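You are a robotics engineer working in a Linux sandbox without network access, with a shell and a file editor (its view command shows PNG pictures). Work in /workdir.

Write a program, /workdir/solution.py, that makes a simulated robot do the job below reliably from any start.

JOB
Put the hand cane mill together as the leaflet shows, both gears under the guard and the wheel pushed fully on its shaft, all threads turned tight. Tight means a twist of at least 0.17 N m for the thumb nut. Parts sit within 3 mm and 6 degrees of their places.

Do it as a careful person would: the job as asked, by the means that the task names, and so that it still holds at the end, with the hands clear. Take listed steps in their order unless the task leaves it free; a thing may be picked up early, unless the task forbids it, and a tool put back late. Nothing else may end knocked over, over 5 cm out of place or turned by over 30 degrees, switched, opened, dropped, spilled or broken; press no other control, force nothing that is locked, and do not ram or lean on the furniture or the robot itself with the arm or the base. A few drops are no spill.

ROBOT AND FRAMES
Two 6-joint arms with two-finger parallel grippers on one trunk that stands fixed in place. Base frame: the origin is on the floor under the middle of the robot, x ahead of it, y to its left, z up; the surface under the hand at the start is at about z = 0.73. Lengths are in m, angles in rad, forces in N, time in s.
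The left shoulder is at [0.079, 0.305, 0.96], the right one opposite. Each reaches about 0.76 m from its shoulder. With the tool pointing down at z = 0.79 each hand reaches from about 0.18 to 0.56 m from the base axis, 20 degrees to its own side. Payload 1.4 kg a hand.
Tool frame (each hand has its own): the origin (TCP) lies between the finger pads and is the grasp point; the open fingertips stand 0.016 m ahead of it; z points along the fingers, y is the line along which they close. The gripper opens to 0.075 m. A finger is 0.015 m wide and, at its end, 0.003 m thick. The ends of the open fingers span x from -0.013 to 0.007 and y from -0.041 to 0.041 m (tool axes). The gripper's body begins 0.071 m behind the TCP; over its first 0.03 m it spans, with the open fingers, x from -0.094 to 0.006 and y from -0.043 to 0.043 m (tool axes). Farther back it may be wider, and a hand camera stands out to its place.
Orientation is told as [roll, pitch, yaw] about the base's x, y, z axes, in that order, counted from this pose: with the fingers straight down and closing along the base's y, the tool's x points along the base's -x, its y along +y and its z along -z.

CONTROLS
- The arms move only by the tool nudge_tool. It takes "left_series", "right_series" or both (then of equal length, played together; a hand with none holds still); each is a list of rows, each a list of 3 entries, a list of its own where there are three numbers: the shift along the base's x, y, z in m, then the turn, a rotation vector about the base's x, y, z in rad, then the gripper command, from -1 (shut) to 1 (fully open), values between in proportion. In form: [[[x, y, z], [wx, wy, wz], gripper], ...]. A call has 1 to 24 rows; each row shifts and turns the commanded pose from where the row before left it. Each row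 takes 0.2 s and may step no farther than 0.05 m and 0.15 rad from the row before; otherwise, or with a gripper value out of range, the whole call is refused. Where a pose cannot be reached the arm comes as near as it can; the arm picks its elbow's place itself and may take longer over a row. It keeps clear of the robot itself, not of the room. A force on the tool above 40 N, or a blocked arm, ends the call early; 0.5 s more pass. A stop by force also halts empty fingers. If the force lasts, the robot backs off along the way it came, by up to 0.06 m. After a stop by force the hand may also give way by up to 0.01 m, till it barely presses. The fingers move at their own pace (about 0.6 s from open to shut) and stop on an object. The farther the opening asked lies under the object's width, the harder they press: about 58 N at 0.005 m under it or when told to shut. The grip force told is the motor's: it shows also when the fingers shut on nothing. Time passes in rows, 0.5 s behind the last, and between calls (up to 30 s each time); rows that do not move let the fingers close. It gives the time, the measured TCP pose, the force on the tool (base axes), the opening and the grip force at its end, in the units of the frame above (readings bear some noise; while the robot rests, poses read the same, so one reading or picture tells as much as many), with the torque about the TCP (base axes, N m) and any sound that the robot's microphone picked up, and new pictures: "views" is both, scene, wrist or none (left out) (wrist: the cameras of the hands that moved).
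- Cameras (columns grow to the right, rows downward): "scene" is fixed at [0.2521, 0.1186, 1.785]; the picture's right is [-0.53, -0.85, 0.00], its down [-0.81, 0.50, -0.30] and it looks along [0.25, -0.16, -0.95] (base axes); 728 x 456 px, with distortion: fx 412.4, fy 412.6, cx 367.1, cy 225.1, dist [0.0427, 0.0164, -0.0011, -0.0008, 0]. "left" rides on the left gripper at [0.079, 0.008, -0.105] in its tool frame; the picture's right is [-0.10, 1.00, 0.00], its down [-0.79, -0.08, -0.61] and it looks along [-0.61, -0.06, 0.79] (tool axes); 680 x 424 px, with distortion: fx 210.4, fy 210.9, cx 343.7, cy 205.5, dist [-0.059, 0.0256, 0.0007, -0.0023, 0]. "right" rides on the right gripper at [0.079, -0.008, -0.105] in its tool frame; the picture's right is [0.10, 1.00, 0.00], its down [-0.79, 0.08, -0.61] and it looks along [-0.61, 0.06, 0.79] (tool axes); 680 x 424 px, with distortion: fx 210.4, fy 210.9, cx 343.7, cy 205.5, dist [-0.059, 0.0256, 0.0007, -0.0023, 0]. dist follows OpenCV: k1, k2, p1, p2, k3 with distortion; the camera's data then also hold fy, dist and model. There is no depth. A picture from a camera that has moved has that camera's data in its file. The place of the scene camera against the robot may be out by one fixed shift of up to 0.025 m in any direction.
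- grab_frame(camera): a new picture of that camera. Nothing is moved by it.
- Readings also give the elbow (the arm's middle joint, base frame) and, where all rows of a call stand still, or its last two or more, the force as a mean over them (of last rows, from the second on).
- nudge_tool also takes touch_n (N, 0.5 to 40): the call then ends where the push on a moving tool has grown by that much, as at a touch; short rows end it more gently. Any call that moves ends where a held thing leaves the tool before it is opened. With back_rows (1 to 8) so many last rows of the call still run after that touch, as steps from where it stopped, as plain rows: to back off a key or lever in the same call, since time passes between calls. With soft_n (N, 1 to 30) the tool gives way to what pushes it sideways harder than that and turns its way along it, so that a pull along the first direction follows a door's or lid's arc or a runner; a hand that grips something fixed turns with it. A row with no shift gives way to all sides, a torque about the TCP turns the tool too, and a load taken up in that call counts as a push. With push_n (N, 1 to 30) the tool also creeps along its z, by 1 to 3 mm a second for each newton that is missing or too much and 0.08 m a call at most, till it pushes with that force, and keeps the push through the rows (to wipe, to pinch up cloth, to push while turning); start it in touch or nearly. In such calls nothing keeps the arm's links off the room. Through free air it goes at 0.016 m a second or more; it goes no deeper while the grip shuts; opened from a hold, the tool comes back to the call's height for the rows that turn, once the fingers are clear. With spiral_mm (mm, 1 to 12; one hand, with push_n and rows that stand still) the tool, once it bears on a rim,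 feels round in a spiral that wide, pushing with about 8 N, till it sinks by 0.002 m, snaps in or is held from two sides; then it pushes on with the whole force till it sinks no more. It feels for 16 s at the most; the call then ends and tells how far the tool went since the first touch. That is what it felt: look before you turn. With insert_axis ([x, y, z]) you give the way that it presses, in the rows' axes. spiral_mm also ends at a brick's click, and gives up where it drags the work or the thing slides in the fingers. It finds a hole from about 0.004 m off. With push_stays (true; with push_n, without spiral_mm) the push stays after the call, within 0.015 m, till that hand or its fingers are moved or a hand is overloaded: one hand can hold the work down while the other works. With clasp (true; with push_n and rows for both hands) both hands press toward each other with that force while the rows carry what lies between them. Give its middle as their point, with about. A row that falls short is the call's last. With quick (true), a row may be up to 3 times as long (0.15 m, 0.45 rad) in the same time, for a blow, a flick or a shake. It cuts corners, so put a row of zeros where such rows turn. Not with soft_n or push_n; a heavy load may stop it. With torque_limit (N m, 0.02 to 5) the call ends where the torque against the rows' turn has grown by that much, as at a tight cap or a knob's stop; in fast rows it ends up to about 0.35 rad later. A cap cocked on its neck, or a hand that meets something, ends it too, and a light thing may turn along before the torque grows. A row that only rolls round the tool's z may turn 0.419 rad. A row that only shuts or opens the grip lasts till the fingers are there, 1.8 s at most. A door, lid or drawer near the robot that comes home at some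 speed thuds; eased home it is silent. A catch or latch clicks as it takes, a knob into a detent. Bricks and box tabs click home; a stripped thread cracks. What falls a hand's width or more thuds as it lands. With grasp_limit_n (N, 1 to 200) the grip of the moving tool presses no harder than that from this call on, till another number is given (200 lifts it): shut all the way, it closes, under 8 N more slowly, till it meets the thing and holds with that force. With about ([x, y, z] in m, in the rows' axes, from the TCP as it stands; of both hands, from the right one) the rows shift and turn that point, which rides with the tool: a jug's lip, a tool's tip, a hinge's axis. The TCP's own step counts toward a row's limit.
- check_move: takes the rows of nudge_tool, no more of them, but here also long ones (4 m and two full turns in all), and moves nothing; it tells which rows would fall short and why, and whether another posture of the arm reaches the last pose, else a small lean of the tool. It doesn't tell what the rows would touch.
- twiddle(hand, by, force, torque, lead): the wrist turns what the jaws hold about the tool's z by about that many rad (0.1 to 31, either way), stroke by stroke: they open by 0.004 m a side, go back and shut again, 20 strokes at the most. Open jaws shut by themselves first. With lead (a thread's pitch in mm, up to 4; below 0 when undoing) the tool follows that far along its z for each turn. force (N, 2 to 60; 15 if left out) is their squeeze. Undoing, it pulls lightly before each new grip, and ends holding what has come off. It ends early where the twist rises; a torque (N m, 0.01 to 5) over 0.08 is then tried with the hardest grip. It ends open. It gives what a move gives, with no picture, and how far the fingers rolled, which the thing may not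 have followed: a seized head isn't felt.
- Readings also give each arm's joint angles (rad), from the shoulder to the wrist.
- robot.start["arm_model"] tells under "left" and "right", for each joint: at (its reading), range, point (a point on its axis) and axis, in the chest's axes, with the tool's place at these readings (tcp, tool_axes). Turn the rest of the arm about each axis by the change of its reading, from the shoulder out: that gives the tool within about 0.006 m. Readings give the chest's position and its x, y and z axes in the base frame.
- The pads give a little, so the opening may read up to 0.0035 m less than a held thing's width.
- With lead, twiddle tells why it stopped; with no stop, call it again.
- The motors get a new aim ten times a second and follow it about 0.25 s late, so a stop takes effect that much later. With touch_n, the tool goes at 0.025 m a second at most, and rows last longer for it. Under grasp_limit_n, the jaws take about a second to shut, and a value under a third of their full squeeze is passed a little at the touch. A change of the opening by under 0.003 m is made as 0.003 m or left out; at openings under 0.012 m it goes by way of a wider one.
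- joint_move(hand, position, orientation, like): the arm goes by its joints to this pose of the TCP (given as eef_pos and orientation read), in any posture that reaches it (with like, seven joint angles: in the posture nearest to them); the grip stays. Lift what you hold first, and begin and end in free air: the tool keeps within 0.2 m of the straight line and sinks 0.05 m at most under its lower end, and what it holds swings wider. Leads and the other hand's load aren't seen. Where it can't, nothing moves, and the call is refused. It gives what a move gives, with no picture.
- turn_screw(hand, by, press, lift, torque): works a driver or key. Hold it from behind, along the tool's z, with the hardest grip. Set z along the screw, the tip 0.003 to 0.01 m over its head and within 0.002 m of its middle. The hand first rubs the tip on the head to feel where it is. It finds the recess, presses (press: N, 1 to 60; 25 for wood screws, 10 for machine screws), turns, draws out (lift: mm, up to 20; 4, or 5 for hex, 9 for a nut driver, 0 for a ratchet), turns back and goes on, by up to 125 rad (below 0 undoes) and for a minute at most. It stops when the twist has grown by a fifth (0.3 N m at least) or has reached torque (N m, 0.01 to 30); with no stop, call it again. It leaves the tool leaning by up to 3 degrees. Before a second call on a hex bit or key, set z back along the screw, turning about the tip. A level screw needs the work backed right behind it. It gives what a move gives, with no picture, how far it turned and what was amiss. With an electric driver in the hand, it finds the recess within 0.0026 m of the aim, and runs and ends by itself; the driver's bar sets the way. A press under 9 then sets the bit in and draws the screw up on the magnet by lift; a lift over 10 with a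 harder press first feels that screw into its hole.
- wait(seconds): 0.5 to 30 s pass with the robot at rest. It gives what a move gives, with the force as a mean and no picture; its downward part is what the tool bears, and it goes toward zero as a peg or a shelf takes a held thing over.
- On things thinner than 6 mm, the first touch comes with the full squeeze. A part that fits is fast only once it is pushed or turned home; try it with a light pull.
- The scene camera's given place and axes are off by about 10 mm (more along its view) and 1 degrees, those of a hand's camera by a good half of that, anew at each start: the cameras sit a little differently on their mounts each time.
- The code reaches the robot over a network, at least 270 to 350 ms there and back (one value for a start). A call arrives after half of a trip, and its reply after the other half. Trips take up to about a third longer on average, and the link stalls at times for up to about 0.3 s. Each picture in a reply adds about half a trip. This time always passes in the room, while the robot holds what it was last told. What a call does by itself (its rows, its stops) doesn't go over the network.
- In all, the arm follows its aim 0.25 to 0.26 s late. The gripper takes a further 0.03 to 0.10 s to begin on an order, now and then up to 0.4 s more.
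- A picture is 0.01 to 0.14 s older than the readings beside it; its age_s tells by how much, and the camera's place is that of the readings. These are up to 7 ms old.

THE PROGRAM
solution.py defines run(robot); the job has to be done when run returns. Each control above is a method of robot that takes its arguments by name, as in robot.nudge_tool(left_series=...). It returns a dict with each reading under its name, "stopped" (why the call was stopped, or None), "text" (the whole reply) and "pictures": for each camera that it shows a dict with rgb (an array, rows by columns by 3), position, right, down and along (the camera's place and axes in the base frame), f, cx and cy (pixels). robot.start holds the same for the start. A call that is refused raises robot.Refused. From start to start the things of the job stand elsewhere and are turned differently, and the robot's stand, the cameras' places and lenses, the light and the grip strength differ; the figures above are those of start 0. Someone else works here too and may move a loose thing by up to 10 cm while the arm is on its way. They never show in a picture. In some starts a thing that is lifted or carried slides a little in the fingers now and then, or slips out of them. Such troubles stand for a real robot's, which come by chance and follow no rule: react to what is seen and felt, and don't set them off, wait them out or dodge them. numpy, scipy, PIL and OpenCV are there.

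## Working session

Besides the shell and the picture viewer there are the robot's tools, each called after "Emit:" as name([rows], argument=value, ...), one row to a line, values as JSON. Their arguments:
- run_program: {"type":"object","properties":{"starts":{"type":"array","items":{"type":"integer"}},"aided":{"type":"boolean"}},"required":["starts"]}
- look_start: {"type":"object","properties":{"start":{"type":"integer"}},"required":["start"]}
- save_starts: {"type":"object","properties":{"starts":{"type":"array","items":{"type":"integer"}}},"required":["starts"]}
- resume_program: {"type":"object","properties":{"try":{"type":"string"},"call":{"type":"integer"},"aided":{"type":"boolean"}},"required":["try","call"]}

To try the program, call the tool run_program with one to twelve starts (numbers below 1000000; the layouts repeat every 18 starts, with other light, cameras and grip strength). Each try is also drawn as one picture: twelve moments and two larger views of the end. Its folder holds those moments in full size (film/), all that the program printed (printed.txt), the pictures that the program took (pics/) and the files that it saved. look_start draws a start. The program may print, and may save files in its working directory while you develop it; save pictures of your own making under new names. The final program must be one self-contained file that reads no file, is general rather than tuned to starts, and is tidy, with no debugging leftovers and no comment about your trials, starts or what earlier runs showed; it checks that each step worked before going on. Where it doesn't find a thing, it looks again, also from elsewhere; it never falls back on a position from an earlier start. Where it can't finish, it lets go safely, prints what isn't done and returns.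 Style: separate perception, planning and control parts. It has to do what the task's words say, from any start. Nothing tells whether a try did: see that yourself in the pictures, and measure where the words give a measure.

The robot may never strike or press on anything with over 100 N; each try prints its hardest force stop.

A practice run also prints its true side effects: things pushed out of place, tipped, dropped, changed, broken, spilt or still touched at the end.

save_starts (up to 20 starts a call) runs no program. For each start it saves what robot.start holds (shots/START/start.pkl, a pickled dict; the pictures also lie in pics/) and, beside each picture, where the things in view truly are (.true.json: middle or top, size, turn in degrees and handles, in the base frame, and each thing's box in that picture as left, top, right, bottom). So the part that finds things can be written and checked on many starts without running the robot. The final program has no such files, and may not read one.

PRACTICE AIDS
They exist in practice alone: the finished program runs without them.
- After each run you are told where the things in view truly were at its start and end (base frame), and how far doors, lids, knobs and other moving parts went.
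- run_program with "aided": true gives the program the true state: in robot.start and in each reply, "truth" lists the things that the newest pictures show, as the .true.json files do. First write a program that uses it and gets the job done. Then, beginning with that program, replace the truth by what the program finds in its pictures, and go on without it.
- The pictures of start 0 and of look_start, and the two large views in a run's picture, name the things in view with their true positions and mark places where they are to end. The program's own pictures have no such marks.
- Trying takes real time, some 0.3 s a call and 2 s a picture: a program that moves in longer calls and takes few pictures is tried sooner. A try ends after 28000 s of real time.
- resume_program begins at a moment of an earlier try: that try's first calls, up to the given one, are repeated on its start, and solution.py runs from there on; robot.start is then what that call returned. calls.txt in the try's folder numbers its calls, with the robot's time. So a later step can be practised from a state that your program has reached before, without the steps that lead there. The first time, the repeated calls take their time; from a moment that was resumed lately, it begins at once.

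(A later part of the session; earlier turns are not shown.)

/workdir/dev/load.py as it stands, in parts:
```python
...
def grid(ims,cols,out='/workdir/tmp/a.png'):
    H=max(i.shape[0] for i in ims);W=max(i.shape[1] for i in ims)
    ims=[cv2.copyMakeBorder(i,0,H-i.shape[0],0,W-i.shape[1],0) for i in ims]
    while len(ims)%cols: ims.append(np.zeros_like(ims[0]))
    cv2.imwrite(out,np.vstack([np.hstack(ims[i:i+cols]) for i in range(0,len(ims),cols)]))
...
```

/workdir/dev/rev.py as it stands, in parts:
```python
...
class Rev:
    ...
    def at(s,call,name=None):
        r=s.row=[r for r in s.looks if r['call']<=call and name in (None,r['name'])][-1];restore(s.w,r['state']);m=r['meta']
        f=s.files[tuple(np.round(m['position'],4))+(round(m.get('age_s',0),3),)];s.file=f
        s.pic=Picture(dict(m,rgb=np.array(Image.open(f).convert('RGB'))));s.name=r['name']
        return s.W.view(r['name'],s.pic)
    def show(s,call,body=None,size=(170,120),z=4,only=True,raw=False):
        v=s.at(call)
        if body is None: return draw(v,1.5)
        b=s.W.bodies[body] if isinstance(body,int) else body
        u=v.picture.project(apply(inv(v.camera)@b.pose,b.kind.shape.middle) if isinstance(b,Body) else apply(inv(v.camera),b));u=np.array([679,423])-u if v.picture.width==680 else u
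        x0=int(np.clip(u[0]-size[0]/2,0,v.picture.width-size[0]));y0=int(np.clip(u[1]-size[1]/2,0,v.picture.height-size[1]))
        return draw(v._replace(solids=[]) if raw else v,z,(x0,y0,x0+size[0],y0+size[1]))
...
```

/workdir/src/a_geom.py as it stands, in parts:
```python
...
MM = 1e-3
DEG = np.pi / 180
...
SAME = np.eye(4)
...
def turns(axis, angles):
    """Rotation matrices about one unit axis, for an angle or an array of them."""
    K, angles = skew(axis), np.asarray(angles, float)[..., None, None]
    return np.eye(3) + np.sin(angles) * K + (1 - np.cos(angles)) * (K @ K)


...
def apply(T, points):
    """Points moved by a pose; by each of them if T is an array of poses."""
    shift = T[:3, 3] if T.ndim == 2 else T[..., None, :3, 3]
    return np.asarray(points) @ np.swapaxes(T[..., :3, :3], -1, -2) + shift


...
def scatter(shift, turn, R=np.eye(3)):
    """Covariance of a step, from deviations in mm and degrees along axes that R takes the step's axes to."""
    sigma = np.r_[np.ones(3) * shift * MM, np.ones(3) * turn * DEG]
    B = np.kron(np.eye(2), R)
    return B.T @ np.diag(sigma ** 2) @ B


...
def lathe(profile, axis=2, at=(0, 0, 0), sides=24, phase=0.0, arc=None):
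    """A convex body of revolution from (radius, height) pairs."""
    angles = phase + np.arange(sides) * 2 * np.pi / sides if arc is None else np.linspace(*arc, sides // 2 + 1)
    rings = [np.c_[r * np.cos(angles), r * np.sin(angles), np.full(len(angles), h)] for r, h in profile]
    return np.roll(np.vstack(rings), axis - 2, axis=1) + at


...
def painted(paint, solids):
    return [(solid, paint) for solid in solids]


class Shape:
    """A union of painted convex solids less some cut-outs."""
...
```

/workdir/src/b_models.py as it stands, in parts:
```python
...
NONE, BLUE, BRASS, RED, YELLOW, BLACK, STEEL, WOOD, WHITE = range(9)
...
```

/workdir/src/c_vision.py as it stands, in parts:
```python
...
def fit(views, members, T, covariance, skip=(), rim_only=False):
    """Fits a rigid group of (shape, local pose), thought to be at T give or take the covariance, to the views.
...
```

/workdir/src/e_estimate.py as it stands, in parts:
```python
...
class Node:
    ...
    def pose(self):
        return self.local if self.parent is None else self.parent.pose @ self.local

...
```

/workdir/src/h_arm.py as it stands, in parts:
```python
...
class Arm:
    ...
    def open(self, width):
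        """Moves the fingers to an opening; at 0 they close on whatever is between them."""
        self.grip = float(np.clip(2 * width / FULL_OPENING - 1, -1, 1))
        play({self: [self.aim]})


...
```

```bash
cd /workdir && cat src/h_arm.py src/i_skills.py
```

```text
# ======================================================================================
# Control: moving the arms
# ======================================================================================
class Trouble(Exception):
    """A step did not go as planned."""


def play(aims, **options):
    """Plays joint aims, one a row, for one arm or both; raises Trouble if the robot stops short."""
    first = next(iter(aims))
    for i in range(0, len(aims[first]), 24):
        series = {}
        for arm, rows in aims.items():
            poses = arm.chain.tool(np.array([arm.aim] + list(rows[i:i + 24])))
            series[arm.side + '_series'] = [[(B[:3, 3] - A[:3, 3]).tolist(), rotvec(B[:3, :3] @ A[:3, :3].T).tolist(),
                                             arm.grip] for A, B in zip(poses, poses[1:])]
            arm.aim = rows[i:i + 24][-1]
        reply = first.call('nudge_tool', **series, **options)
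        if reply['stopped'] or 'now the measured' in reply['text']:
            for arm in aims:
                arm.restart()
            raise Trouble(f'the {first.side} arm stopped: {reply["stopped"]}')


class Arm:
    """Drives one soft arm to true poses. Its aim leads them by what it gives under its load and by a learnt trim."""
    STIFFNESS = np.array([450, 450, 450, 14, 14, 14.0])

    def __init__(self, robot, world, side):
        self.robot, self.world, self.side = robot, world, side
        self.tool = world.tools[side]
        self.chain = self.tool.chain
        self.reply, self.grip, self.held_width = robot.start, 1.0, 0.0
        self.restart()

    def restart(self):
        """Goes on from where the arm is, after the robot itself has moved or stopped it."""
        self.aim, self.goal, self.trim = self.tool.q, self.tool.q, np.zeros(6)

    def call(self, control, **arguments):
        self.reply = getattr(self.robot, control)(**arguments)
        self.world.follow(self.reply)
        return self.reply

    def aim_for(self, posture):
        self.goal = q = self.tool.reading_for(posture)
        sag = (self.chain.gravity(q, self.tool.load) - self.chain.gravity(q, 0)) / self.STIFFNESS if self.tool.load else 0
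        return q - sag + self.trim

    def timing(self, path, pace):
        """When, in rows of at most pace metres, each posture of a path is reached."""
        poses = self.chain.tool(path)
        turn = norm((poses[1:, :3, :3] - poses[:-1, :3, :3]).reshape(-1, 9)) / 2 ** 0.5
        length = np.maximum(norm(np.diff(poses[:, :3, 3], axis=0)) / pace, turn / min(0.13, 8 * pace))
        return np.r_[0, np.cumsum(length + 1e-9)]

    @staticmethod
    def rows(path, time):
        """The path, cut into rows that begin and end gently."""
        share = np.ones(int(time[-1]) + (3 if time[-1] > 1.5 else 1))
        share[[0, -1]] = 0.35
        return list(np.array([np.interp(np.cumsum(share) / share.sum() * time[-1], time, q) for q in path.T]).T)

    def move(self, stretches, pace, **options):
        """Moves through stretches of true postures, slowing down between them."""
        aims = [self.aim]
        for stretch in stretches:
            path = aims[-1:] + [self.aim_for(q) for q in stretch]
            path = np.vstack(path[:1] + [posture_line(a, b, 0.02)[1:] for a, b in zip(path, path[1:])])
            aims += self.rows(path, self.timing(path, pace))
        play({self: aims[1:] + aims[-1:]}, **options)

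    def postures(self, poses):
        postures = self.chain.solve(np.array(poses))
        if self.chain.room(postures).min() < 1.0 * DEG or abs(np.diff(postures, axis=0)).max(initial=0) > 0.7:
            raise Trouble(f'the {self.side} arm cannot reach there')
        return postures

    def glide(self, poses, pace=0.012, **options):
        """Moves the tool along straight lines through the poses."""
        path = []
        for A, B in zip([self.tool.pose] + list(poses), poses):
            step = step_between(A, B)
            count = int(max(norm(step[:3]) / 0.015, norm(step[3:]) / 0.08)) + 1
            path += [blend(A, B, k / count) for k in range(1, count + 1)]
        self.move([self.postures(path)], pace, **options)

    def travel(self, T):
        """Goes to a tool pose by a way that is clear of everything known."""
        goal = self.chain.solve(T)
        load = [apply(body.local, body.kind.shape.skin(8)) for body in self.world.bodies if body.parent is self.tool]
        path = self.chain.room(goal).min() > 0 and find_path(
            self.chain, free_space(self.world, self.tool), self.tool.posture, goal, self.tool.opening,
            np.vstack(load + [np.zeros((0, 3))]))
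        if not path:
            raise Trouble(f'the {self.side} arm finds no free way')
        self.trim = np.zeros(6)
        self.move([[q] for q in path[1:]], 0.03)

    def park(self):
        if norm(self.tool.posture - self.tool.home) > 0.15:
            self.travel(self.chain.tool(self.tool.home))

    def lag(self):
        """The shift by which the tool has fallen short of its last goal."""
        goal, now = self.chain.tool(np.array([self.goal, self.tool.q]))
        return goal[:3, 3] - now[:3, 3]

    def learn(self, gain):
        """Trims the aim by a share of what the last move, made through free air, has fallen short."""
        self.trim = self.trim + gain * (self.goal - self.tool.q)
        self.goal = self.goal + gain * (self.tool.q - self.goal)

    def miss(self, T, point=(0, 0, 0)):
        """How far a point of the tool is from where it would be at T, with a little added for the turn."""
        return norm(apply(T, point) - apply(self.tool.pose, point)) + 0.03 * norm(step_between(T, self.tool.pose)[3:])

    def settle(self, T, back, tolerance, point=(0, 0, 0), tries=4):
        """Comes to a pose in free air. Each try ends with the same short approach, so friction acts alike in each."""
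        for k in range(tries):
            if self.miss(T, point) < tolerance:
                break
            self.move([[q] for q in self.postures([shifted(T, d * MM * back) for d in (5, 3, 1, 0)])], 0.008)
            self.learn(0.9 if self.miss(T, point) > 2 * MM else 0.6)

    def advance(self, start, direction, distance, step, firmness):
        """Goes along a line from start, in steps, till it is held back by firmness; gives how far it got."""
        for gone in np.linspace(0, distance, int(np.ceil(distance / step)) + 1)[1:]:
            self.glide([shifted(start, gone * direction)], pace=0.005)
            if self.lag() @ direction > firmness:
                break
        return (self.tool.pose - start)[:3, 3] @ direction

    def relax(self):
        """Stops pressing on whatever the tool touches."""
        self.move([[self.tool.posture]], 0.01)

    def open(self, width):
        """Moves the fingers to an opening; at 0 they close on whatever is between them."""
        self.grip = float(np.clip(2 * width / FULL_OPENING - 1, -1, 1))
        play({self: [self.aim]})


def glide_together(arms, grasps, way, pace=0.01):
    """Moves a thing that both hands hold, at the grasps, through a way of close poses."""
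    paths = [np.array([arm.aim] + [arm.aim_for(q) for q in arm.postures(way @ grasp)]) for arm, grasp in zip(arms, grasps)]
    time = np.r_[0, np.cumsum(np.max([np.diff(arm.timing(path, pace)) for arm, path in zip(arms, paths)], axis=0))]
    play({arm: arm.rows(path, time) for arm, path in zip(arms, paths)})


# ======================================================================================
# Control: looking, picking and placing
# ======================================================================================
def nudges(body):
    """The ways in which a thing may have been pushed along what it stands on."""
    return [scatter((s, s, 0.3), (0.3, 0.3, a), body.pose[:3, :3]) for s, a in ((2.5, 4), (7, 12))]


def slips(body):
    """The ways in which a held thing may have slid between the fingers."""
    return [scatter((s, 0.1 * s, s), (0.3 * a, a, 0.3 * a), body.local[:3, :3]) for s, a in ((1.5, 2.5), (5, 9))]


class Worker:
    """The robot's skills. Each checks its result and raises Trouble if it has not worked."""

    def __init__(self, robot):
        self.robot, self.world = robot, World(robot.start)
        self.arms = [Arm(robot, self.world, side) for side in SIDES]
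        self.shots = []

    def use(self, arm):
        """Gets the other arm out of the way."""
        for other in self.arms:
            if other is not arm:
                other.park()

    def look(self, name, shifts=None, data=None):
        """Takes in a picture, and marks as lost the loose parts that it should show but does not."""
        world, picture = self.world, Picture(data or self.robot.grab_frame(camera=name)['pictures'][name])
        if name == 'scene':
            world.find_layout(name, picture)
        fits = world.look(name, picture, shifts)
        self.shots = self.shots[-5:] + [(name, picture, world.cameras[name].pose)]
        if sum(map(credible, fits.values())) >= 2:
            for body, found in fits.items():
                if body in world.parts and not body.held and not body.seat and found.count >= 40 and found.score < 0.25:
                    body.lost = True
        return fits

    def inspect(self, point, standoff, used=(), shifts=None, arms=None):
        """Looks at a point with a hand's camera, from a direction unlike those used; gives the fits and the direction."""
        for arm, T in itertools.islice(viewpoints(arms or self.arms, free_space(self.world), point, standoff, used), 4):
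            try:
                self.use(arm)
                if arm.grip < 0.9:
                    arm.open(FULL_OPENING)
                arm.travel(T)
            except Trouble:
                continue
            return self.look(arm.side, shifts), unit(point - apply(T, EYE))
        raise Trouble('no camera gets a view of the place')

    def survey(self):
        """Finds the frame, the trays and the parts, and with that how the arms and the cameras are off."""
        world = self.world
        for name in ('scene',) + SIDES:
            self.look(name, data=self.robot.start['pictures'][name])
        if any(body.lost for body in [world.frame] + world.trays):
            raise Trouble('the frame and the trays are not all in sight')
        for arm, tray in zip(self.arms, world.trays):
            between = (tray.pose[:3, 3] + world.frame.pose[:3, 3]) / 2
            for point, standoff in ((tray.pose[:3, 3], 0.26), (between, 0.24), (tray.pose[:3, 3], 0.17)):
                self.inspect(point, standoff, arms=[arm])
            self._turn_frame_right()
            for body, _ in world.kit[tray]:
                if body.lost:
                    world.search(body, self.shots[-3:], between, 0.32)

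    def _turn_frame_right(self):
        """The frame's two sides look much alike; keeps the way round that the last pictures bear out better."""
        world, frame = self.world, self.world.frame
        views = [world.view(name, picture)._replace(camera=T) for name, picture, T in self.shots[-3:]]
        other = frame.pose @ pose(R=HALF_TURNS['z'])
        fits = [[fit([view], [(FRAME.shape, SAME)], T, scatter(2, 0.5), [frame]) for view in views] for T in (frame.pose, other)]
        scores = [sum(found.score * found.count ** 0.5 for found in row) for row in fits]
        if scores[1] > scores[0]:
            frame.reset(None, other, scatter((2, 2, 0.3), (0.05, 0.05, 0.7)))
        return scores

    def locate(self, body):
        """Finds a lost part: near where it was, then anywhere, and always confirmed from close by."""
        world, last = self.world, apply(body.pose, body.kind.shape.middle)
        used = []
        for attempt in range(6):
            if body.lost and attempt % 3 == 1:
                self.use(None)
                self.look('scene')
                world.search(body, self.shots[-1:], last, 0.15 if attempt == 1 else 0.7)
            middle = last if body.lost else apply(body.pose, body.kind.shape.middle)
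            used.append(self.inspect(middle, 0.15 if body.lost else 0.1, used[-2:])[1])
            radius = 0.15 if body.lost else 0.035
            body.lost = True
            world.search(body, self.shots[-1:], middle, radius)
            if not body.lost:
                return
        raise Trouble(f'the {body.kind.name} is not to be found')

    def _spot(self, arm, body):
        """Looks at a body that the hand is about to take, and makes sure that it still is where it was."""
        before = body.pose
        found = self.look(arm.side, {body: nudges(body)}).get(body, NO_FIT)
        if found.count >= 40 and not credible(found):
            body.lost = True
        if body.lost or apart(body.kind, before[None], body.pose)[0] > 8 * MM:
            raise Trouble(f'the {body.kind.name} is not where it was')

    def close_on(self, body, leg):
        """Brings the hand to a grasp, looking as it comes nearer, and closes the fingers."""
        arm = leg.arm
        openings = [min(ajar(leg.width) + more * MM, FULL_OPENING) for more in (14, 7, 0)]
        opening, out = way_out(arm.chain, free_space(self.world, arm.tool), body.pose @ leg.grasp, openings)
        arm.open(opening)
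        arm.travel(shifted(body.pose @ leg.grasp, out))
        self._spot(arm, body)
        arm.settle(shifted(body.pose @ leg.grasp, out), unit(out), 2 * MM)
        try:
            for share in (0.45, 0.0):
                arm.glide([shifted(body.pose @ leg.grasp, share * out + 2 * MM * unit(out))])
                if norm(arm.lag()) > 5 * MM:
                    raise Trouble(f'the fingers met something on their way to the {body.kind.name}')
                arm.learn(0.5)
                self._spot(arm, body)
            arm.settle(body.pose @ leg.grasp, unit(out), 0.9 * MM, PAD, tries=3)
            arm.open(0)
            if abs(arm.tool.opening - leg.width + 0.7 * MM) > 3.2 * MM or arm.tool.opening < 0.8 * MM:
                arm.open(opening)
                raise Trouble(f'the fingers did not close well on the {body.kind.name}')
        except Trouble:
            arm.glide([shifted(arm.tool.pose, out)])
            raise

    def withdraw(self, arm, width, back=Z):
        """Opens the fingers and draws the hand out into the free air."""
        openings = [min(ajar(width) + more * MM, FULL_OPENING) for more in (7, 0)]
        T = arm.tool.pose
        opening, out = way_out(arm.chain, free_space(self.world, arm.tool), T, openings, back)
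        arm.open(opening)
        if arm.miss(T) > 2 * MM:
            arm.learn(1.0)
            arm.glide([T])
        arm.glide([shifted(T, out)])

    def place_frame(self):
        """Carries the frame, which is too heavy for one hand, to where the hands reach all round it."""
        world, frame = self.world, self.world.frame
        for _ in range(6):
            space = free_space(world, skip=[frame])
            floor = Ground(space, world.trays)
            site = work_site(floor)
            step = step_between(frame.pose, site)
            if norm(step[:2]) < 0.02 and abs(step[5]) < 7 * DEG:
                return
            legs = carrying_legs(self.arms, space, frame_path(floor, frame.pose, site))
            if legs is None:
                raise Trouble('the hands cannot carry the frame')
            self.use(None)
            for leg in legs:
                self.close_on(frame, leg)
            grasps = [inv(frame.pose) @ arm.tool.pose for arm in self.arms]
            way = legs[0].goal.way
            way = way @ inv(way[0]) @ frame.pose
            for arm in self.arms:
                arm.tool.load = FRAME.mass / 2
            for stretch in [way[:1]] * 3 + np.array_split(way[1:], 3):
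                glide_together(self.arms, grasps, shifted(stretch, 0.012 * Z))
                for arm in self.arms:
                    arm.learn(0.5)
            glide_together(self.arms, grasps, way[-1:], 0.004)
            for arm in self.arms:
                arm.tool.load, arm.trim = 0.0, np.zeros(6)
            glide_together(self.arms, grasps, way[-1:], 0.004)
            T = blend(*[arm.tool.pose @ inv(grasp) for arm, grasp in zip(self.arms, grasps)], 0.5)
            frame.reset(None, flat_pose(*T[:2, 3], TABLE, heading(T)), scatter((4, 4, 0.3), (0.05, 0.05, 2)))
            for leg in legs[::-1]:
                self.withdraw(leg.arm, leg.width)
                self.look(leg.arm.side)

    def holder(self, body):
        return next(arm for arm in self.arms if arm.tool is body.parent)

    def watch(self, arm, body):
        """Looks at the thing in the hand, which may have slid or slipped out."""
        if arm.tool.opening < arm.held_width / 2:
            raise Trouble(f'the {body.kind.name} has slipped out')
        body.loosen(scatter(0.08, 0.1))
        found = self.look(arm.side, {body: slips(body)}).get(body, NO_FIT)
        if found.count >= 25 and not credible(found):
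            wider = [scatter((s, 3, s), (6, a, 6), body.local[:3, :3]) for s in (6, 12) for a in (15, 35)]
            found = self.world.measure(arm.side, self.shots[-1][1], body, wider)
        if found.count >= 25 and found.score < 0.3:
            body.lost = True
            raise Trouble(f'the {body.kind.name} is not in the hand as it was')

    def pick(self, body, leg):
        arm = leg.arm
        self.use(arm)
        self.close_on(body, leg)
        self.world.grasp(body, arm.tool, leg.grasp)
        body.seat, arm.held_width = None, arm.tool.opening
        T = arm.tool.pose
        arm.glide([shifted(T, 0.012 * Z)], pace=0.005)
        arm.learn(0.7)
        arm.glide([shifted(T, 0.04 * Z)])
        self.watch(arm, body)

    def let_go(self, arm, body, parent, back):
        width = arm.tool.opening
        self.world.release(body, parent)
        arm.relax()
        self.withdraw(arm, width, back)

    def set_down(self, arm, body, way):
        """Stands the held thing on the table."""
        arm.travel(way[0] @ inv(body.local))
        self.watch(arm, body)
        start = shifted(way[-1], 6 * MM * Z) @ inv(body.local)
        arm.glide([start])
        arm.settle(start, Z, 1.2 * MM)
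        arm.advance(start, -Z, 14 * MM, 3.5 * MM, 2.2 * MM)
        self.let_go(arm, body, None, Z)
        body.loosen(scatter(1.5, 2))
        self.look(arm.side, {body: [scatter(3, 4)] + nudges(body)})

    def bring(self, arm, body, seat, rest):
        """Brings the held part along its lead; gives the function that tells the tool's pose for an offset from home."""
        def tool_at(offset):
            return self.world.frame.pose @ shifted(rest, offset) @ inv(body.local)

        lead = np.array(seat.lead, float) * MM
        arm.travel(tool_at(lead[0]))
        self.watch(arm, body)
        arm.settle(tool_at(lead[0]), Z, 1.2 * MM)
        for corner in lead[1:]:
            self.watch(arm, body)
            arm.glide([tool_at(corner)], pace=0.008)
            arm.settle(tool_at(corner), Z, 1.0 * MM, tries=2)
        return tool_at

    def enter(self, arm, body, seat, rest, tool_at):
        """Gets the held part past the mouth of its seat, trying beside the aim where it stands on the rim."""
        out = unit(np.array(seat.lead[-1], float))
        back, across = self.world.frame.pose[:3, :3] @ out, aligning(Z, out)[:, :2]
        shape = body.kind.shape
        heights = shape.vertices @ (out @ rest[:3, :3])
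        nose = shape.vertices[heights < heights.min() + 0.1 * MM].mean(0)
        grid = np.array(list(itertools.product(np.arange(-3, 3.1, 0.2), repeat=2))) * MM
        chance = np.exp(-0.5 * (norm(grid) / (0.9 * MM)) ** 2)
        hover = (seat.depth + 2.5) * MM * out
        for attempt in range(12):
            aside = across @ grid[chance.argmax()]
            for _ in range(4 if attempt % 4 == 0 else 1):
                arm.settle(tool_at(hover + aside), back, 0.5 * MM, apply(body.local, nose))
                self.watch(arm, body)
                if arm.miss(tool_at(hover + aside), apply(body.local, nose)) < 0.7 * MM:
                    break
            start = tool_at(hover + aside)
            gone = arm.advance(start, -back, 9 * MM, 4.5 * MM, 3.5 * MM)
            if gone > 6 * MM:
                return shifted(start, -9 * MM * back), (seat.depth - 6.5) * MM
            tried = (apply(inv(self.world.frame.pose) @ body.pose, nose) - apply(rest, nose)) @ across
            chance *= 1 - 0.9 * np.exp(-0.5 * (norm(grid - tried) / (0.55 * MM)) ** 2)
            arm.glide([shifted(start, 2 * MM * back)], pace=0.005)
        raise Trouble(f'the {body.kind.name} does not go into its seat')

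    def insert(self, arm, body, seat, goal):
        """Puts the held part into its seat, or as near to it as the fingers fit, and lets go."""
        frame = self.world.frame
        tool_at = self.bring(arm, body, seat, goal.rest)
        back = frame.pose[:3, :3] @ unit(np.array(seat.lead[-1]) * MM - goal.release)
        if seat.depth:
            start, left = self.enter(arm, body, seat, goal.rest, tool_at)
            left -= norm(goal.release)
            if left > 4 * MM:
                gone = arm.advance(start, -back, left - 2 * MM, 11 * MM, 4 * MM)
                start, left = shifted(start, -gone * back), left - gone
            arm.advance(start, -back, max(left, 0) + (0.1 if goal.release.any() else 5) * MM, 3.5 * MM, 2.2 * MM)
        else:
            arm.glide([tool_at(goal.release)], pace=0.008)
            back = Z
        self.watch(arm, body)
        self.let_go(arm, body, frame, back)
        drop = np.r_[0, 0, (goal.rest - body.local)[2, 3]] * goal.release.any()
        body.reset(frame, shifted(body.local, drop), scatter(0.6, 1))

    def push(self, body, target, point, direction):
        """Pushes a part with shut fingertips till it is at target; point is where they touch it then."""
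        distance = (target - body.pose)[:3, 3] @ direction + 7 * MM
        arm, T = pushing_pose(self.arms, free_space(self.world, skip=[body]), body.kind.shape, target, point, direction,
                              distance)
        if arm is None:
            raise Trouble(f'no hand can push the {body.kind.name}')
        self.use(arm)
        arm.open(0)
        start = inv(self.world.frame.pose) @ shifted(T, -distance * direction)
        out = way_out(arm.chain, free_space(self.world, arm.tool), self.world.frame.pose @ start, [0.0])[1]
        arm.travel(shifted(self.world.frame.pose @ start, out))
        for share in (0.4, 0.0):
            self.look(arm.side)
            arm.glide([shifted(self.world.frame.pose @ start, share * out)])
        arm.settle(self.world.frame.pose @ start, unit(out), 0.7 * MM)
        start = self.world.frame.pose @ start
        gone = arm.advance(start, direction, distance - 3 * MM, 9 * MM, 7 * MM)
        arm.advance(shifted(start, gone * direction), direction, distance - gone + 9 * MM, 4 * MM, 7 * MM)
        gone = min((arm.tool.pose - start)[:3, 3] @ direction, distance)
        body.reset(self.world.frame, inv(self.world.frame.pose) @ shifted(target, (gone - distance) * direction), scatter(1.5, 2))
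        arm.trim = np.zeros(6)
        T = shifted(arm.tool.pose, -4 * MM * direction)
        arm.glide([T, shifted(T, way_out(arm.chain, free_space(self.world, arm.tool), T, [0.0])[1])])
        return arm

    def tighten(self, body, seat):
        """Screws a nut that stands on its stud down till it is tight. The hand is set anew for each spell of turning."""
        frame = self.world.frame
        for _ in range(12):
            knob = apply(frame.pose, np.r_[seat.pose[:2, 3], body.local[2, 3] + 21 * MM])
            arm, T = twisting_pose(self.arms, knob)
            above = inv(frame.pose) @ shifted(T, 24 * MM * Z)
            self.use(arm)
            arm.open(0.038)
            arm.travel(frame.pose @ above)
            if not credible(self.look(arm.side, {body: [scatter((0.1, 0.1, 2), 0.1)]}).get(body, NO_FIT)):
                raise Trouble('the thumb nut is not on its stud')
            T = frame.pose @ pose(np.r_[seat.pose[:2, 3], body.local[2, 3] + 21 * MM] + PAD, above[:3, :3])
            arm.glide([T])
            arm.settle(T, Z, 0.8 * MM)
            reply = arm.call('twiddle', hand=arm.side, by=7.0, lead=THREAD_PITCH, torque=NUT_TORQUE)
            say('TW', reply['stopped'], reply['text'].split('fingers rolled')[-1].replace('\n', ' | '), body.local[2, 3] * 1e3, (inv(frame.pose) @ arm.tool.pose)[:3, 3] * 1e3, arm.tool.q[5] / DEG)
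            arm.restart()
            sunk = min(reply['fingers rolled'] / (2 * np.pi) * THREAD_PITCH * MM, body.local[2, 3] - seat.pose[2, 3])
            body.reset(frame, pose(np.r_[seat.pose[:2, 3], body.local[2, 3] - sunk]), scatter((0.1, 0.1, 0.6), 0.1))
            arm.glide([shifted(arm.tool.pose, 28 * MM * Z)])
            if reply['stopped']:
                return True
```

```bash
cd /workdir && cat src/j_job.py dev/wrap.py dev/ex9.py dev/ex10.py dev/rev.py dev/ed.py dev/show.sh dev/build.py
```

```text
# ======================================================================================
# The job
# ======================================================================================
def deviation(frame, body, seat):
    """The nearest like pose of a seat, and a part's shift and turn from it, in the frame's axes."""
    kind, T = body.kind, inv(frame.pose) @ body.pose
    rests = seat.pose @ kind.twins
    rest = rests[np.argmax(np.einsum('kij,ij->k', rests[:, :3, :3], T[:3, :3]))]
    if kind.spin is not None:
        rest = pose(rest[:3, 3], aligning(T[:3, :3] @ kind.spin, rest[:3, :3] @ kind.spin) @ T[:3, :3])
    return rest, apply(T, kind.shape.middle) - apply(rest, kind.shape.middle), norm(rotvec(rest[:3, :3].T @ T[:3, :3]))


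class Job(Worker):
    """Goes through the leaflet, step by step."""

    def choose(self, seat):
        """The spare part that best suits a seat: the right way up, and on the seat's side."""
        world = self.world
        side = np.sign((world.frame.pose[:3, :3] @ seat.pose[:3, 3])[1])
        spare = [body for body in world.parts if body.kind is seat.kind and not body.seat]
        return max(spare, key=lambda body: body.pose[2, 2] * seat.pose[2, 2] + side * body.pose[1, 3])

    def goals(self, seat, rests):
        return seat_goals(seat, self.world.frame.pose, seat.pose @ rests)

    def spots(self, body):
        return Ground(free_space(self.world, skip=[body]), self.world.trays).spots(body.kind.shape.radius)

    def fetch(self, body, seat, tried):
        """Picks a part up with the first grasp of its best route to the seat, and gives that leg's goal."""
        poses = Grasps.of(body.kind).poses
        shunned = sum(1.5 * np.exp(-(norm((poses - grasp)[:, :3].reshape(-1, 12)) / 0.6) ** 2) for grasp in tried)
        leg = Router(self.arms, free_space(self.world, skip=[body]), body.kind, body.pose, self.goals(seat, SAME[None]),
                     self.spots(body), shunned).first_leg()
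        if leg is None:
            raise Trouble(f'there is no way to bring the {body.kind.name} to its seat')
        tried.append(leg.grasp)
        self.pick(body, leg)
        return leg.goal

    def deliver(self, body, seat, planned):
        """Takes the held part to the planned goal or, if the grasp has changed too much, to the next best."""
        arm, kind = self.holder(body), body.kind
        space, grasp = free_space(self.world, arm.tool), inv(body.local)
        for goals in (planned, self.goals(seat, kind.twins) if planned else [], table_goals(kind, self.spots(body))):
            goal = reachable_goal(arm, space, kind, goals, grasp, arm.held_width)
            if goal and goal.rest is not None:
                return self.insert(arm, body, seat, goal)
            if goal:
                return self.set_down(arm, body, goal.way)
        body.lost = True

    def offset(self, body, seat):
        """How far a part that has been put in is from its seat, seen from the hand or else from elsewhere."""
        shifts = {body: [scatter(1.5, 2), scatter((1, 1, 7), 2, body.local[:3, :3]), scatter(6, 8)]}
        arm = min(self.arms, key=lambda arm: norm((arm.tool.pose - body.pose)[:3, 3]))
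        found, used = self.look(arm.side, shifts).get(body, NO_FIT), []
        while not (credible(found) and found.count > 40) and len(used) < 2:
            fits, ray = self.inspect(apply(body.pose, body.kind.shape.middle), 0.09, used, shifts)
            found = fits.get(body, NO_FIT)
            used.append(ray)
        if not credible(found):
            body.lost = True
            raise Trouble(f'the {body.kind.name} is not in its seat')
        return deviation(self.world.frame, body, seat)

    def finish(self, body, seat):
        """Checks a part that has been put in, and pushes it home if it has stopped short. Tells whether it is home."""
        frame = self.world.frame
        if seat.kind is NUT:
            self.tighten(body, seat)
        for aside in (0, 1, -1, 0):
            rest, shift, turn = self.offset(body, seat)
            say('OFFSET', body.kind.name, shift * 1e3, round(turn / DEG, 1))
            if norm(shift[:2]) < 2.6 * MM and shift[2] < 1.6 * MM and turn < 4 * DEG:
                return True
            if seat.kind is PAN and turn < 12 * DEG:
                side = np.sign(shift[1] if abs(shift[1]) > 4 * MM else -body.local[1, 2])
                point = rest[:3, 3] + np.array([18 * aside, 49 * side, 13]) * MM
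                self.push(body, frame.pose @ shifted(rest, shift[0] * X), apply(frame.pose, point), -side * frame.pose[:3, 1])
            else:
                return False
        return False

    def recover(self):
        """After trouble: notes what has left the hands."""
        for body in self.world.parts:
            if body.held and self.holder(body).tool.opening < self.holder(body).held_width / 2:
                self.world.release(body)
                body.lost = True

    def install(self, seat):
        body, planned, tried = self.choose(seat), [], []
        for attempt in range(14):
            try:
                if body.held:
                    planned, goals = [], planned
                    self.deliver(body, seat, goals)
                elif body.lost:
                    self.locate(body)
                elif body.parent is self.world.frame and self.finish(body, seat):
                    body.seat = seat
                    return
                else:
                    planned = [self.fetch(body, seat, tried)]
            except Trouble as trouble:
                print(trouble)
                self.recover()
        raise Trouble(f'the {body.kind.name} could not be put in')
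import pickle,time,os,sys,traceback
np.set_printoptions(precision=1,suppress=True,linewidth=200)
U6=np.r_[[1e3]*3,[1/DEG]*3]
class Log:
    rows=[];text=None;calls=0;truth=None;worker=None;t0=time.time();depth=0
def say(*a): print(Log.calls,' '*Log.depth,*a,file=Log.text,flush=True)
class Spy:
    def __init__(s,robot,start=None): s.r=robot;s.start=start or robot.start;s.Refused=robot.Refused
    def __getattr__(s,n):
        def f(**k):
            Log.calls+=1;r=getattr(s.r,n)(**k)
            if r.get('truth'): Log.truth=r['truth']
            if n!='grab_frame':
                Log.rows.append(dict(call=Log.calls,kind=n,args=k,reply={a:b for a,b in r.items() if a!='pictures'}))
                snd=[l for l in r['text'].split('\n') if 'sound' in l.lower() or 'heard' in l.lower()]
                if r['stopped'] or snd or n!='nudge_tool': say('!!',n,r['stopped'],snd,r['text'][:400].replace('\n',' | ') if n!='nudge_tool' else '')
            else: Log.pic=r['pictures']
            return r
        return f
def state(w):
    W=w.world;N=W.estimate.nodes;ix=lambda n:None if n is None else N.index(n)
    plain=lambda o,skip:{k:v for k,v in vars(o).items() if k not in skip}
    return dict(P=W.estimate.covariance.copy(),fl=dict(W.finger_looks),
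      nodes=[dict(plain(n,('estimate','chain','parent','kind','seat','rows')),**({} if isinstance(n,Tool) else dict(parent=ix(n.parent))),**(dict(seat=None if n.seat is None else [s is n.seat for s in LEAFLET].index(True)) if isinstance(n,Body) else {})) for n in N],
      arms=[dict(aim=a.aim,goal=a.goal,trim=a.trim,grip=a.grip,held_width=a.held_width) for a in w.arms])
def restore(w,s):
    W=w.world;N=W.estimate.nodes;W.finger_looks=dict(s['fl'])
    if 'P' in s: W.estimate.covariance=s['P'].copy()
    for n,d in zip(N,s['nodes']):
        d=dict(d)
        if 'parent' in d: d['parent']=None if d['parent'] is None else N[d['parent']]
        if d.get('seat') is not None: d['seat']=LEAFLET[d['seat']]
        vars(n).update(d)
    for a,d in zip(w.arms,s['arms']): vars(a).update(d)
def truth_rel(w):
    T=Log.truth or [];f=[t for t in T if t['name']=='cane mill frame']
    if not f: return ''
    f=f[0];TF=flat_pose(*f['centre'][:2],TABLE,f['yaw']*DEG)
    return ' '.join(f"{t['name'].split()[-2][:3]}{(apply(inv(TF),t['centre'])*1e3).round().astype(int)}t{t['tilt']}" for t in T if t is not f and norm(apply(inv(TF),t['centre'])[:2])<.11)+f" F{f['centre'][:2]}{f['yaw']}"
def checkpoint(w,tag):
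    say('TRUTH',truth_rel(w))
    pickle.dump(dict(state=state(w),calls=Log.calls,start=Log.start),open(f'ck_{tag}.pkl','wb'));say('CHECKPOINT',tag,'call',Log.calls,'t',int(time.time()-Log.t0),'cpu',int(time.process_time()))
def nm(a):
    if isinstance(a,Body): return a.kind.name.replace(' ','_')+str(Log.worker.world.bodies.index(a))
    if isinstance(a,Arm): return a.side
    if isinstance(a,Leg): return f'{a.arm.side} w{a.width*1e3:.0f} g{a.grasp[:3,3]*1e3} z{(a.grasp[:3,2]*100).round().astype(int)} '+('seat' if a.goal.rest is not None else f'to {a.goal.way[-1][:3,3]*1e3}')
    if isinstance(a,Seat): return a.kind.name
    if isinstance(a,Fit): return f'fit {a.score:.2f}/{a.count}'
    if isinstance(a,np.ndarray): return str(a*1e3) if a.size<7 else ''
    return f'{a:.4g}' if isinstance(a,float) else str(a) if isinstance(a,(str,int)) else ''
def trace(cls,name,after=None,quiet=False):
    f=getattr(cls,name)
    def g(self,*a,**k):
        if not quiet: say(name,*[nm(x) for x in a])
        Log.depth+=1
        try: r=f(self,*a,**k)
        except Trouble as e: say('TROUBLE',name,e);raise
        finally: Log.depth-=1
        if after: after(self,r,*a,**k)
        return r
    setattr(cls,name,g)
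def after_look(w,fits,name,shifts=None,data=None):
    s=state(w);del s['P']
    Log.rows.append(dict(call=Log.calls if data is None else 0,kind='look',name=name,state=s,truth=Log.truth,meta={k:v for k,v in (data or Log.pic[name]).items() if k!='rgb'}))
    B=w.world.bodies
    say('look',name,' '.join(f"{'*' if shifts and b in shifts else ''}{b.kind.name[:3]}{B.index(b)}:{f.score*100:.0f}/{f.count}{'L' if b.lost else ''}" for b,f in fits.items() if f.count>=20 or shifts and b in shifts))
_play=play
def play(aims,**k):
    try: _play(aims,**k)
    finally:
        r=next(iter(aims)).reply
        for a,rows in aims.items(): say(' >',a.side[0],len(rows),'p',a.tool.pose[:3,3]*1e3,'lag',a.lag()*1e3,rotvec(a.chain.tool(a.goal)[:3,:3]@a.chain.tool(a.tool.q)[:3,:3].T)/DEG,'F',np.array(r[a.side+'_ft_force']),'w %.1f'%(a.tool.opening*1e3))
if not getattr(Worker,'traced',0):
    Worker.traced=1
    trace(Worker,'look',after_look,True)
    trace(World,'search',lambda w,r,b,*a:say(' ->',nm(r),'LOST' if b.lost else b.pose[:3,3]*1e3,b.pose[2,:3]))
    trace(Router,'first_leg',lambda s,r:say('route',''.join('LR'[h[0]] for h in s.hops),'%.1f'%s.cost),True)
    for cls in Worker.__subclasses__()+[Worker]:
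        for n,f in list(vars(cls).items()):
            if callable(f) and n not in('look','use','goals','spots','choose','watch','__init__','_spot','holder') and not isinstance(f,staticmethod): trace(cls,n,lambda s,r,*a,**k:r is not None and not isinstance(r,(tuple,dict,list)) and not callable(r) and say(' =',nm(r) or r))
def begin(robot,cls,resume=None):
    Log.text=open('log.txt','w');Log.truth=robot.start.get('truth')
    ck=resume and pickle.load(open(resume,'rb'))
    Log.start=ck['start'] if ck else robot.start
    w=Log.worker=cls(Spy(robot,Log.start))
    if ck: restore(w,ck['state']);Log.calls=ck['calls']
    return w
def end():
    pickle.dump(dict(rows=Log.rows,start={k:v for k,v in Log.start.items()}),open('log.pkl','wb'));say('END t',int(time.time()-Log.t0),'cpu',int(time.process_time()))
RESUME=None;UPTO=10
def run(robot):
    w=begin(robot,Job,RESUME)
    try:
        if not RESUME:
            w.survey()
            c=[t for t in robot.start['truth'] if t['name']=='feed chute'][0];used=[];ch=w.world.parts[7]
            for k in range(2): used.append(w.inspect(np.array(c['centre']),.12,used)[1])
            ch.lost=True;w.world.search(ch,w.shots[-1:],np.array(c['centre']),.03)
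            for b in w.world.parts:
                if b.lost: w.locate(b)
            checkpoint(w,'survey');w.place_frame()
        for k,seat in enumerate(LEAFLET[:UPTO]):
            if not any(b.seat is seat for b in w.world.parts): checkpoint(w,k);w.install(seat)
        checkpoint(w,UPTO)
    except Exception as e: say(traceback.format_exc());print('failed',e)
    finally: end()
RESUME='/workdir/runs/014_start3/ck_12.pkl'
def run(robot):
    w=begin(robot,Job,RESUME);W=w.world
    try:
        for k in range(12,14): checkpoint(w,k);w.install(LEAFLET[k])
        checkpoint(w,14)
        p=apply(W.frame.pose,np.array([90,0,111.5])*MM);used=[]
        for k in range(3): used.append(w.inspect(p,.07,used)[1])
    except Exception as e: say(traceback.format_exc());print('failed',e);checkpoint(w,'fail')
    finally: end()
"""Review helpers: rebuild the worker's state at a logged look."""
exec(open('/workdir/dev/load.py').read())
_w=open('/workdir/dev/wrap.py').read()
exec(_w[_w.index('def state(w)'):_w.index('def checkpoint')])
from PIL import Image
class Fake:
    def __init__(s,start): s.start=start
class Rev:
    def __init__(s,run):
        s.dir=glob.glob(f'/workdir/runs/{run}*')[0];s.L=pickle.load(open(s.dir+'/log.pkl','rb'));s.w=Job(Fake(s.L['start']));s.W=s.w.world
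        s.looks=[r for r in s.L['rows'] if r['kind']=='look'];s.moves=[r for r in s.L['rows'] if r['kind']!='look']
        s.files={}
        for f in glob.glob(s.dir+'/pics/*.json'):
            if 'true' not in f: s.files[tuple(np.round(json.load(open(f))['position'],4))+(round(json.load(open(f)).get('age_s',0),3),)]=f[:-4]+'png'
    def at(s,call,name=None):
        r=s.row=[r for r in s.looks if r['call']<=call and name in (None,r['name'])][-1];restore(s.w,r['state']);m=r['meta']
        f=s.files[tuple(np.round(m['position'],4))+(round(m.get('age_s',0),3),)];s.file=f
        s.pic=Picture(dict(m,rgb=np.array(Image.open(f).convert('RGB'))));s.name=r['name']
        return s.W.view(r['name'],s.pic)
    def show(s,call,body=None,size=(170,120),z=4,only=True,raw=False):
        v=s.at(call)
        if body is None: return draw(v,1.5)
        b=s.W.bodies[body] if isinstance(body,int) else body
        u=v.picture.project(apply(inv(v.camera)@b.pose,b.kind.shape.middle) if isinstance(b,Body) else apply(inv(v.camera),b));u=np.array([679,423])-u if v.picture.width==680 else u
        x0=int(np.clip(u[0]-size[0]/2,0,v.picture.width-size[0]));y0=int(np.clip(u[1]-size[1]/2,0,v.picture.height-size[1]))
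        return draw(v._replace(solids=[]) if raw else v,z,(x0,y0,x0+size[0],y0+size[1]))
    def rel(s,call):
        """Parts near the frame: estimate and truth of the middle in the frame's axes."""
        s.at(call);T=s.row['truth'];F=s.W.frame;f=[t for t in T if t['name']=='cane mill frame'][0];TF=flat_pose(*f['centre'][:2],TABLE,f['yaw']*DEG)
        for i,b in enumerate(s.W.bodies[3:],3):
            e=apply(inv(F.pose)@b.pose,b.kind.shape.middle)
            c=[t for t in T if KINDS.get(t['name']) is b.kind]
            if c and norm(e[:2])<.15:
                t=min(c,key=lambda t:norm(t['centre']-apply(b.pose,b.kind.shape.middle)));L=inv(F.pose)@b.pose
                print(s.row['call'],b.kind.name,i,'est',e*1e3,'z',L[:3,2],'yaw %.1f'%(heading(L)/DEG),'| true',apply(inv(TF),t['centre'])*1e3,'yaw',t['yaw']-f['yaw'],'tilt',t['tilt'])
def sub(f,a,b,n=1):
    f='/workdir/src/'+f if '/' not in f else f
    s=open(f).read();assert a in s,(f,a);open(f,'w').write(s.replace(a,b,n))
def cut(f,a,b,new):
    f='/workdir/src/'+f if '/' not in f else f
    s=open(f).read();i=s.index(a);j=s.index(b,i) if b else len(s);open(f,'w').write(s[:i]+new+s[j:])
def add(f,new): open('/workdir/src/'+f,'a').write(new)
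#!/bin/bash
# show.sh RUN [tail n] : condensed log
f=$(ls -d /workdir/runs/$1*|head -1)/log.txt
sed -E 's/(lef|rig)[0-9]:[0-9\/]+ //g; s/ +/ /g; s/\[ /[/g' $f | grep -Ev "${3:- > | look |close_on|withdraw| bring |let_go| offset | fetch | deliver | finish }" | cut -c1-${W:-170} | tail -${2:-60}
import sys,glob
s=''.join(open(f).read() for f in sorted(glob.glob('/workdir/src/*.py')))
for f in sys.argv[1:]: s+='\n\n'+open(f).read()
s=s.replace('import itertools\n','import os;os.environ["OMP_NUM_THREADS"]="1";os.environ["OPENBLAS_NUM_THREADS"]="1"\nimport itertools\n',1) if len(sys.argv)>1 else s
compile(s,'solution.py','exec');open('/workdir/solution.py','w').write(s);print(s.count('\n'),'lines')
```

```bash
cd /workdir && cat dev/load.py | head -50; cat > tmp/hex.py <<'E'
exec(open('/workdir/dev/rev.py').read())
R=Rev('015_start3')
HEX=Shape(painted(STEEL,[lathe([(6.95,64),(6.95,68)],axis=0),lathe([(7, 68), (7, 92), (5, 95)], axis=0, sides=6)]))
ims=[]
for r in R.looks[-3:]:
    v=R.at(r['call']);b=R.W.bodies[15]
    sc=[]
    for a in np.arange(0,60,5):
        f=fit([v],[(HEX,SAME)],b.pose@pose(R=turns(X,a*DEG)),scatter(.4,(1.5,.3,.3)),[b]);sc.append(f.score*100)
    print(r['call'],f.count,np.round(sc))
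    ims.append(R.show(r['call'],apply(b.pose,np.array([82,0,0])*MM),(90,70),5,raw=True))
    ims.append(R.show(r['call'],apply(b.pose,np.array([82,0,0])*MM),(90,70),5))
print([ (t['name'],t.get('yaw'),t.get('tilt')) for t in r['truth'] if 'roller' in t['name'] or 'wheel' in t['name']])
grid(ims[::2]+ims[1::2],3)
E
python tmp/hex.py
```

```text
import os;os.environ["OMP_NUM_THREADS"]="1";os.environ["OPENBLAS_NUM_THREADS"]="1"
import glob,pickle,json,time,sys,os
def source(upto='z'): return ''.join(open(f).read() for f in sorted(glob.glob('/workdir/src/*.py')) if os.path.basename(f)[0]<=upto)
for _f in sorted(glob.glob('/workdir/src/*.py')): exec(compile(open(_f).read(),_f,'exec'))
np.set_printoptions(precision=2,suppress=True,linewidth=170)
U6=np.r_[[1e3]*3,[1/DEG]*3]
def start_of(s): return pickle.load(open(f'/workdir/shots/{s}/start.pkl','rb'))
def truth_of(s): return json.load(open(glob.glob(f'/workdir/shots/{s}/pics/*scene*.true.json')[0]))['things']
def grid(ims,cols,out='/workdir/tmp/a.png'):
    H=max(i.shape[0] for i in ims);W=max(i.shape[1] for i in ims)
    ims=[cv2.copyMakeBorder(i,0,H-i.shape[0],0,W-i.shape[1],0) for i in ims]
    while len(ims)%cols: ims.append(np.zeros_like(ims[0]))
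    cv2.imwrite(out,np.vstack([np.hstack(ims[i:i+cols]) for i in range(0,len(ims),cols)]))
KINDS={'cane mill frame':FRAME,'juice pan':PAN,'half bearing':HALF,'double bearing':DOUBLE,'short roller':SHORT,'long roller':LONG,'gear guard':GUARD,'mill top plate':PLATE,'hand wheel':WHEEL,'feed chute':CHUTE,'thumb nut':NUT}
def layout(s):
    T=truth_of(s);g=lambda n:[t for t in T if t['name']==n]
    out=[]
    for tray,n,k,dy in((LEFT_TRAY,'juice pan',PAN,0),(RIGHT_TRAY,'mill top plate',PLATE,0)):
        t=g(n)[0];P=flat_pose(*t['centre'][:2],TABLE+.006,t['yaw']*DEG)@inv([p for kk,p in KIT[tray] if kk is k][0]);out.append([tray,P]);out+=[[kk,P@p] for kk,p in KIT[tray]]
    t=g('feed chute')[0]
    if t['tilt']>10: [o for o in out if o[0] is CHUTE][0][1]=flat_pose(*t['centre'][:2],t['foot_top_z'][0],t['yaw']*DEG)@CHUTE.beds[2]
    hs=[o for o in out if o[0] is HALF][1:]
    for t in g('half bearing'):
        if t['tilt']<10 and min(norm(o[1][:2,3]-t['centre'][:2]) for o in hs)>.01: out[1][1]=flat_pose(*t['centre'],t['yaw']*DEG)
    t=g('cane mill frame')[0]
    return out,flat_pose(*t['centre'][:2],TABLE,t['yaw']*DEG)
def draw(view,s=2,roi=None,gamma=0.75,only=None):
    pic=view.picture;im=(255*(pic.rgb[...,::-1]/255.)**gamma).astype(np.uint8);flip=pic.width==680
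    if flip: im=im[::-1,::-1]
    x0,y0,x1,y1=roi or (0,0,pic.width,pic.height)
    im=cv2.resize(np.ascontiguousarray(im[y0:y1,x0:x1]),None,fx=s,fy=s,interpolation=cv2.INTER_CUBIC);sc=in_camera(view)
    for (own,_,_),(sh,T) in zip(view.solids,sc):
        if sh in ARM_LINKS or sh is PALM or sh is CAMERA_STALK or (only and own not in only): continue
        o=Outline(pic,sh,T,SAME,sc,spacing=1.5 if s>1.5 else 2.5,most=5000)
        if o.count<2: continue
        c=Matches([o],np.zeros((6,6)),False).match(np.zeros(6),0.8)[1]
        for u,cc in zip(o.pixels,c):
            if flip:u=np.array([679,423])-u
            u=(u-[x0,y0]+0.5)*s-0.5
            cv2.circle(im,(int(u[0]*16),int(u[1]*16)),14 if s>2.5 else 10,(0,255,0) if cc>0.5 else (255,0,255),-1,cv2.LINE_AA,4)
    return im
def given(d): return pose(d['position'],orthonormal(np.c_[d['right'],d['down'],d['along']]))
1212 84 [67. 68. 66. 64. 58. 47. 57. 64. 64. 66. 66. 70.]
1214 45 [68. 64. 61. 61. 59. 62. 64. 65. 62. 72. 73. 72.]
1216 86 [64. 64. 59. 61. 62. 58. 55. 48. 50. 57. 58. 59.]
[('short roller', 29.0, 90), ('long roller', -151.0, 90), ('hand wheel', 64.0, 0)]
```

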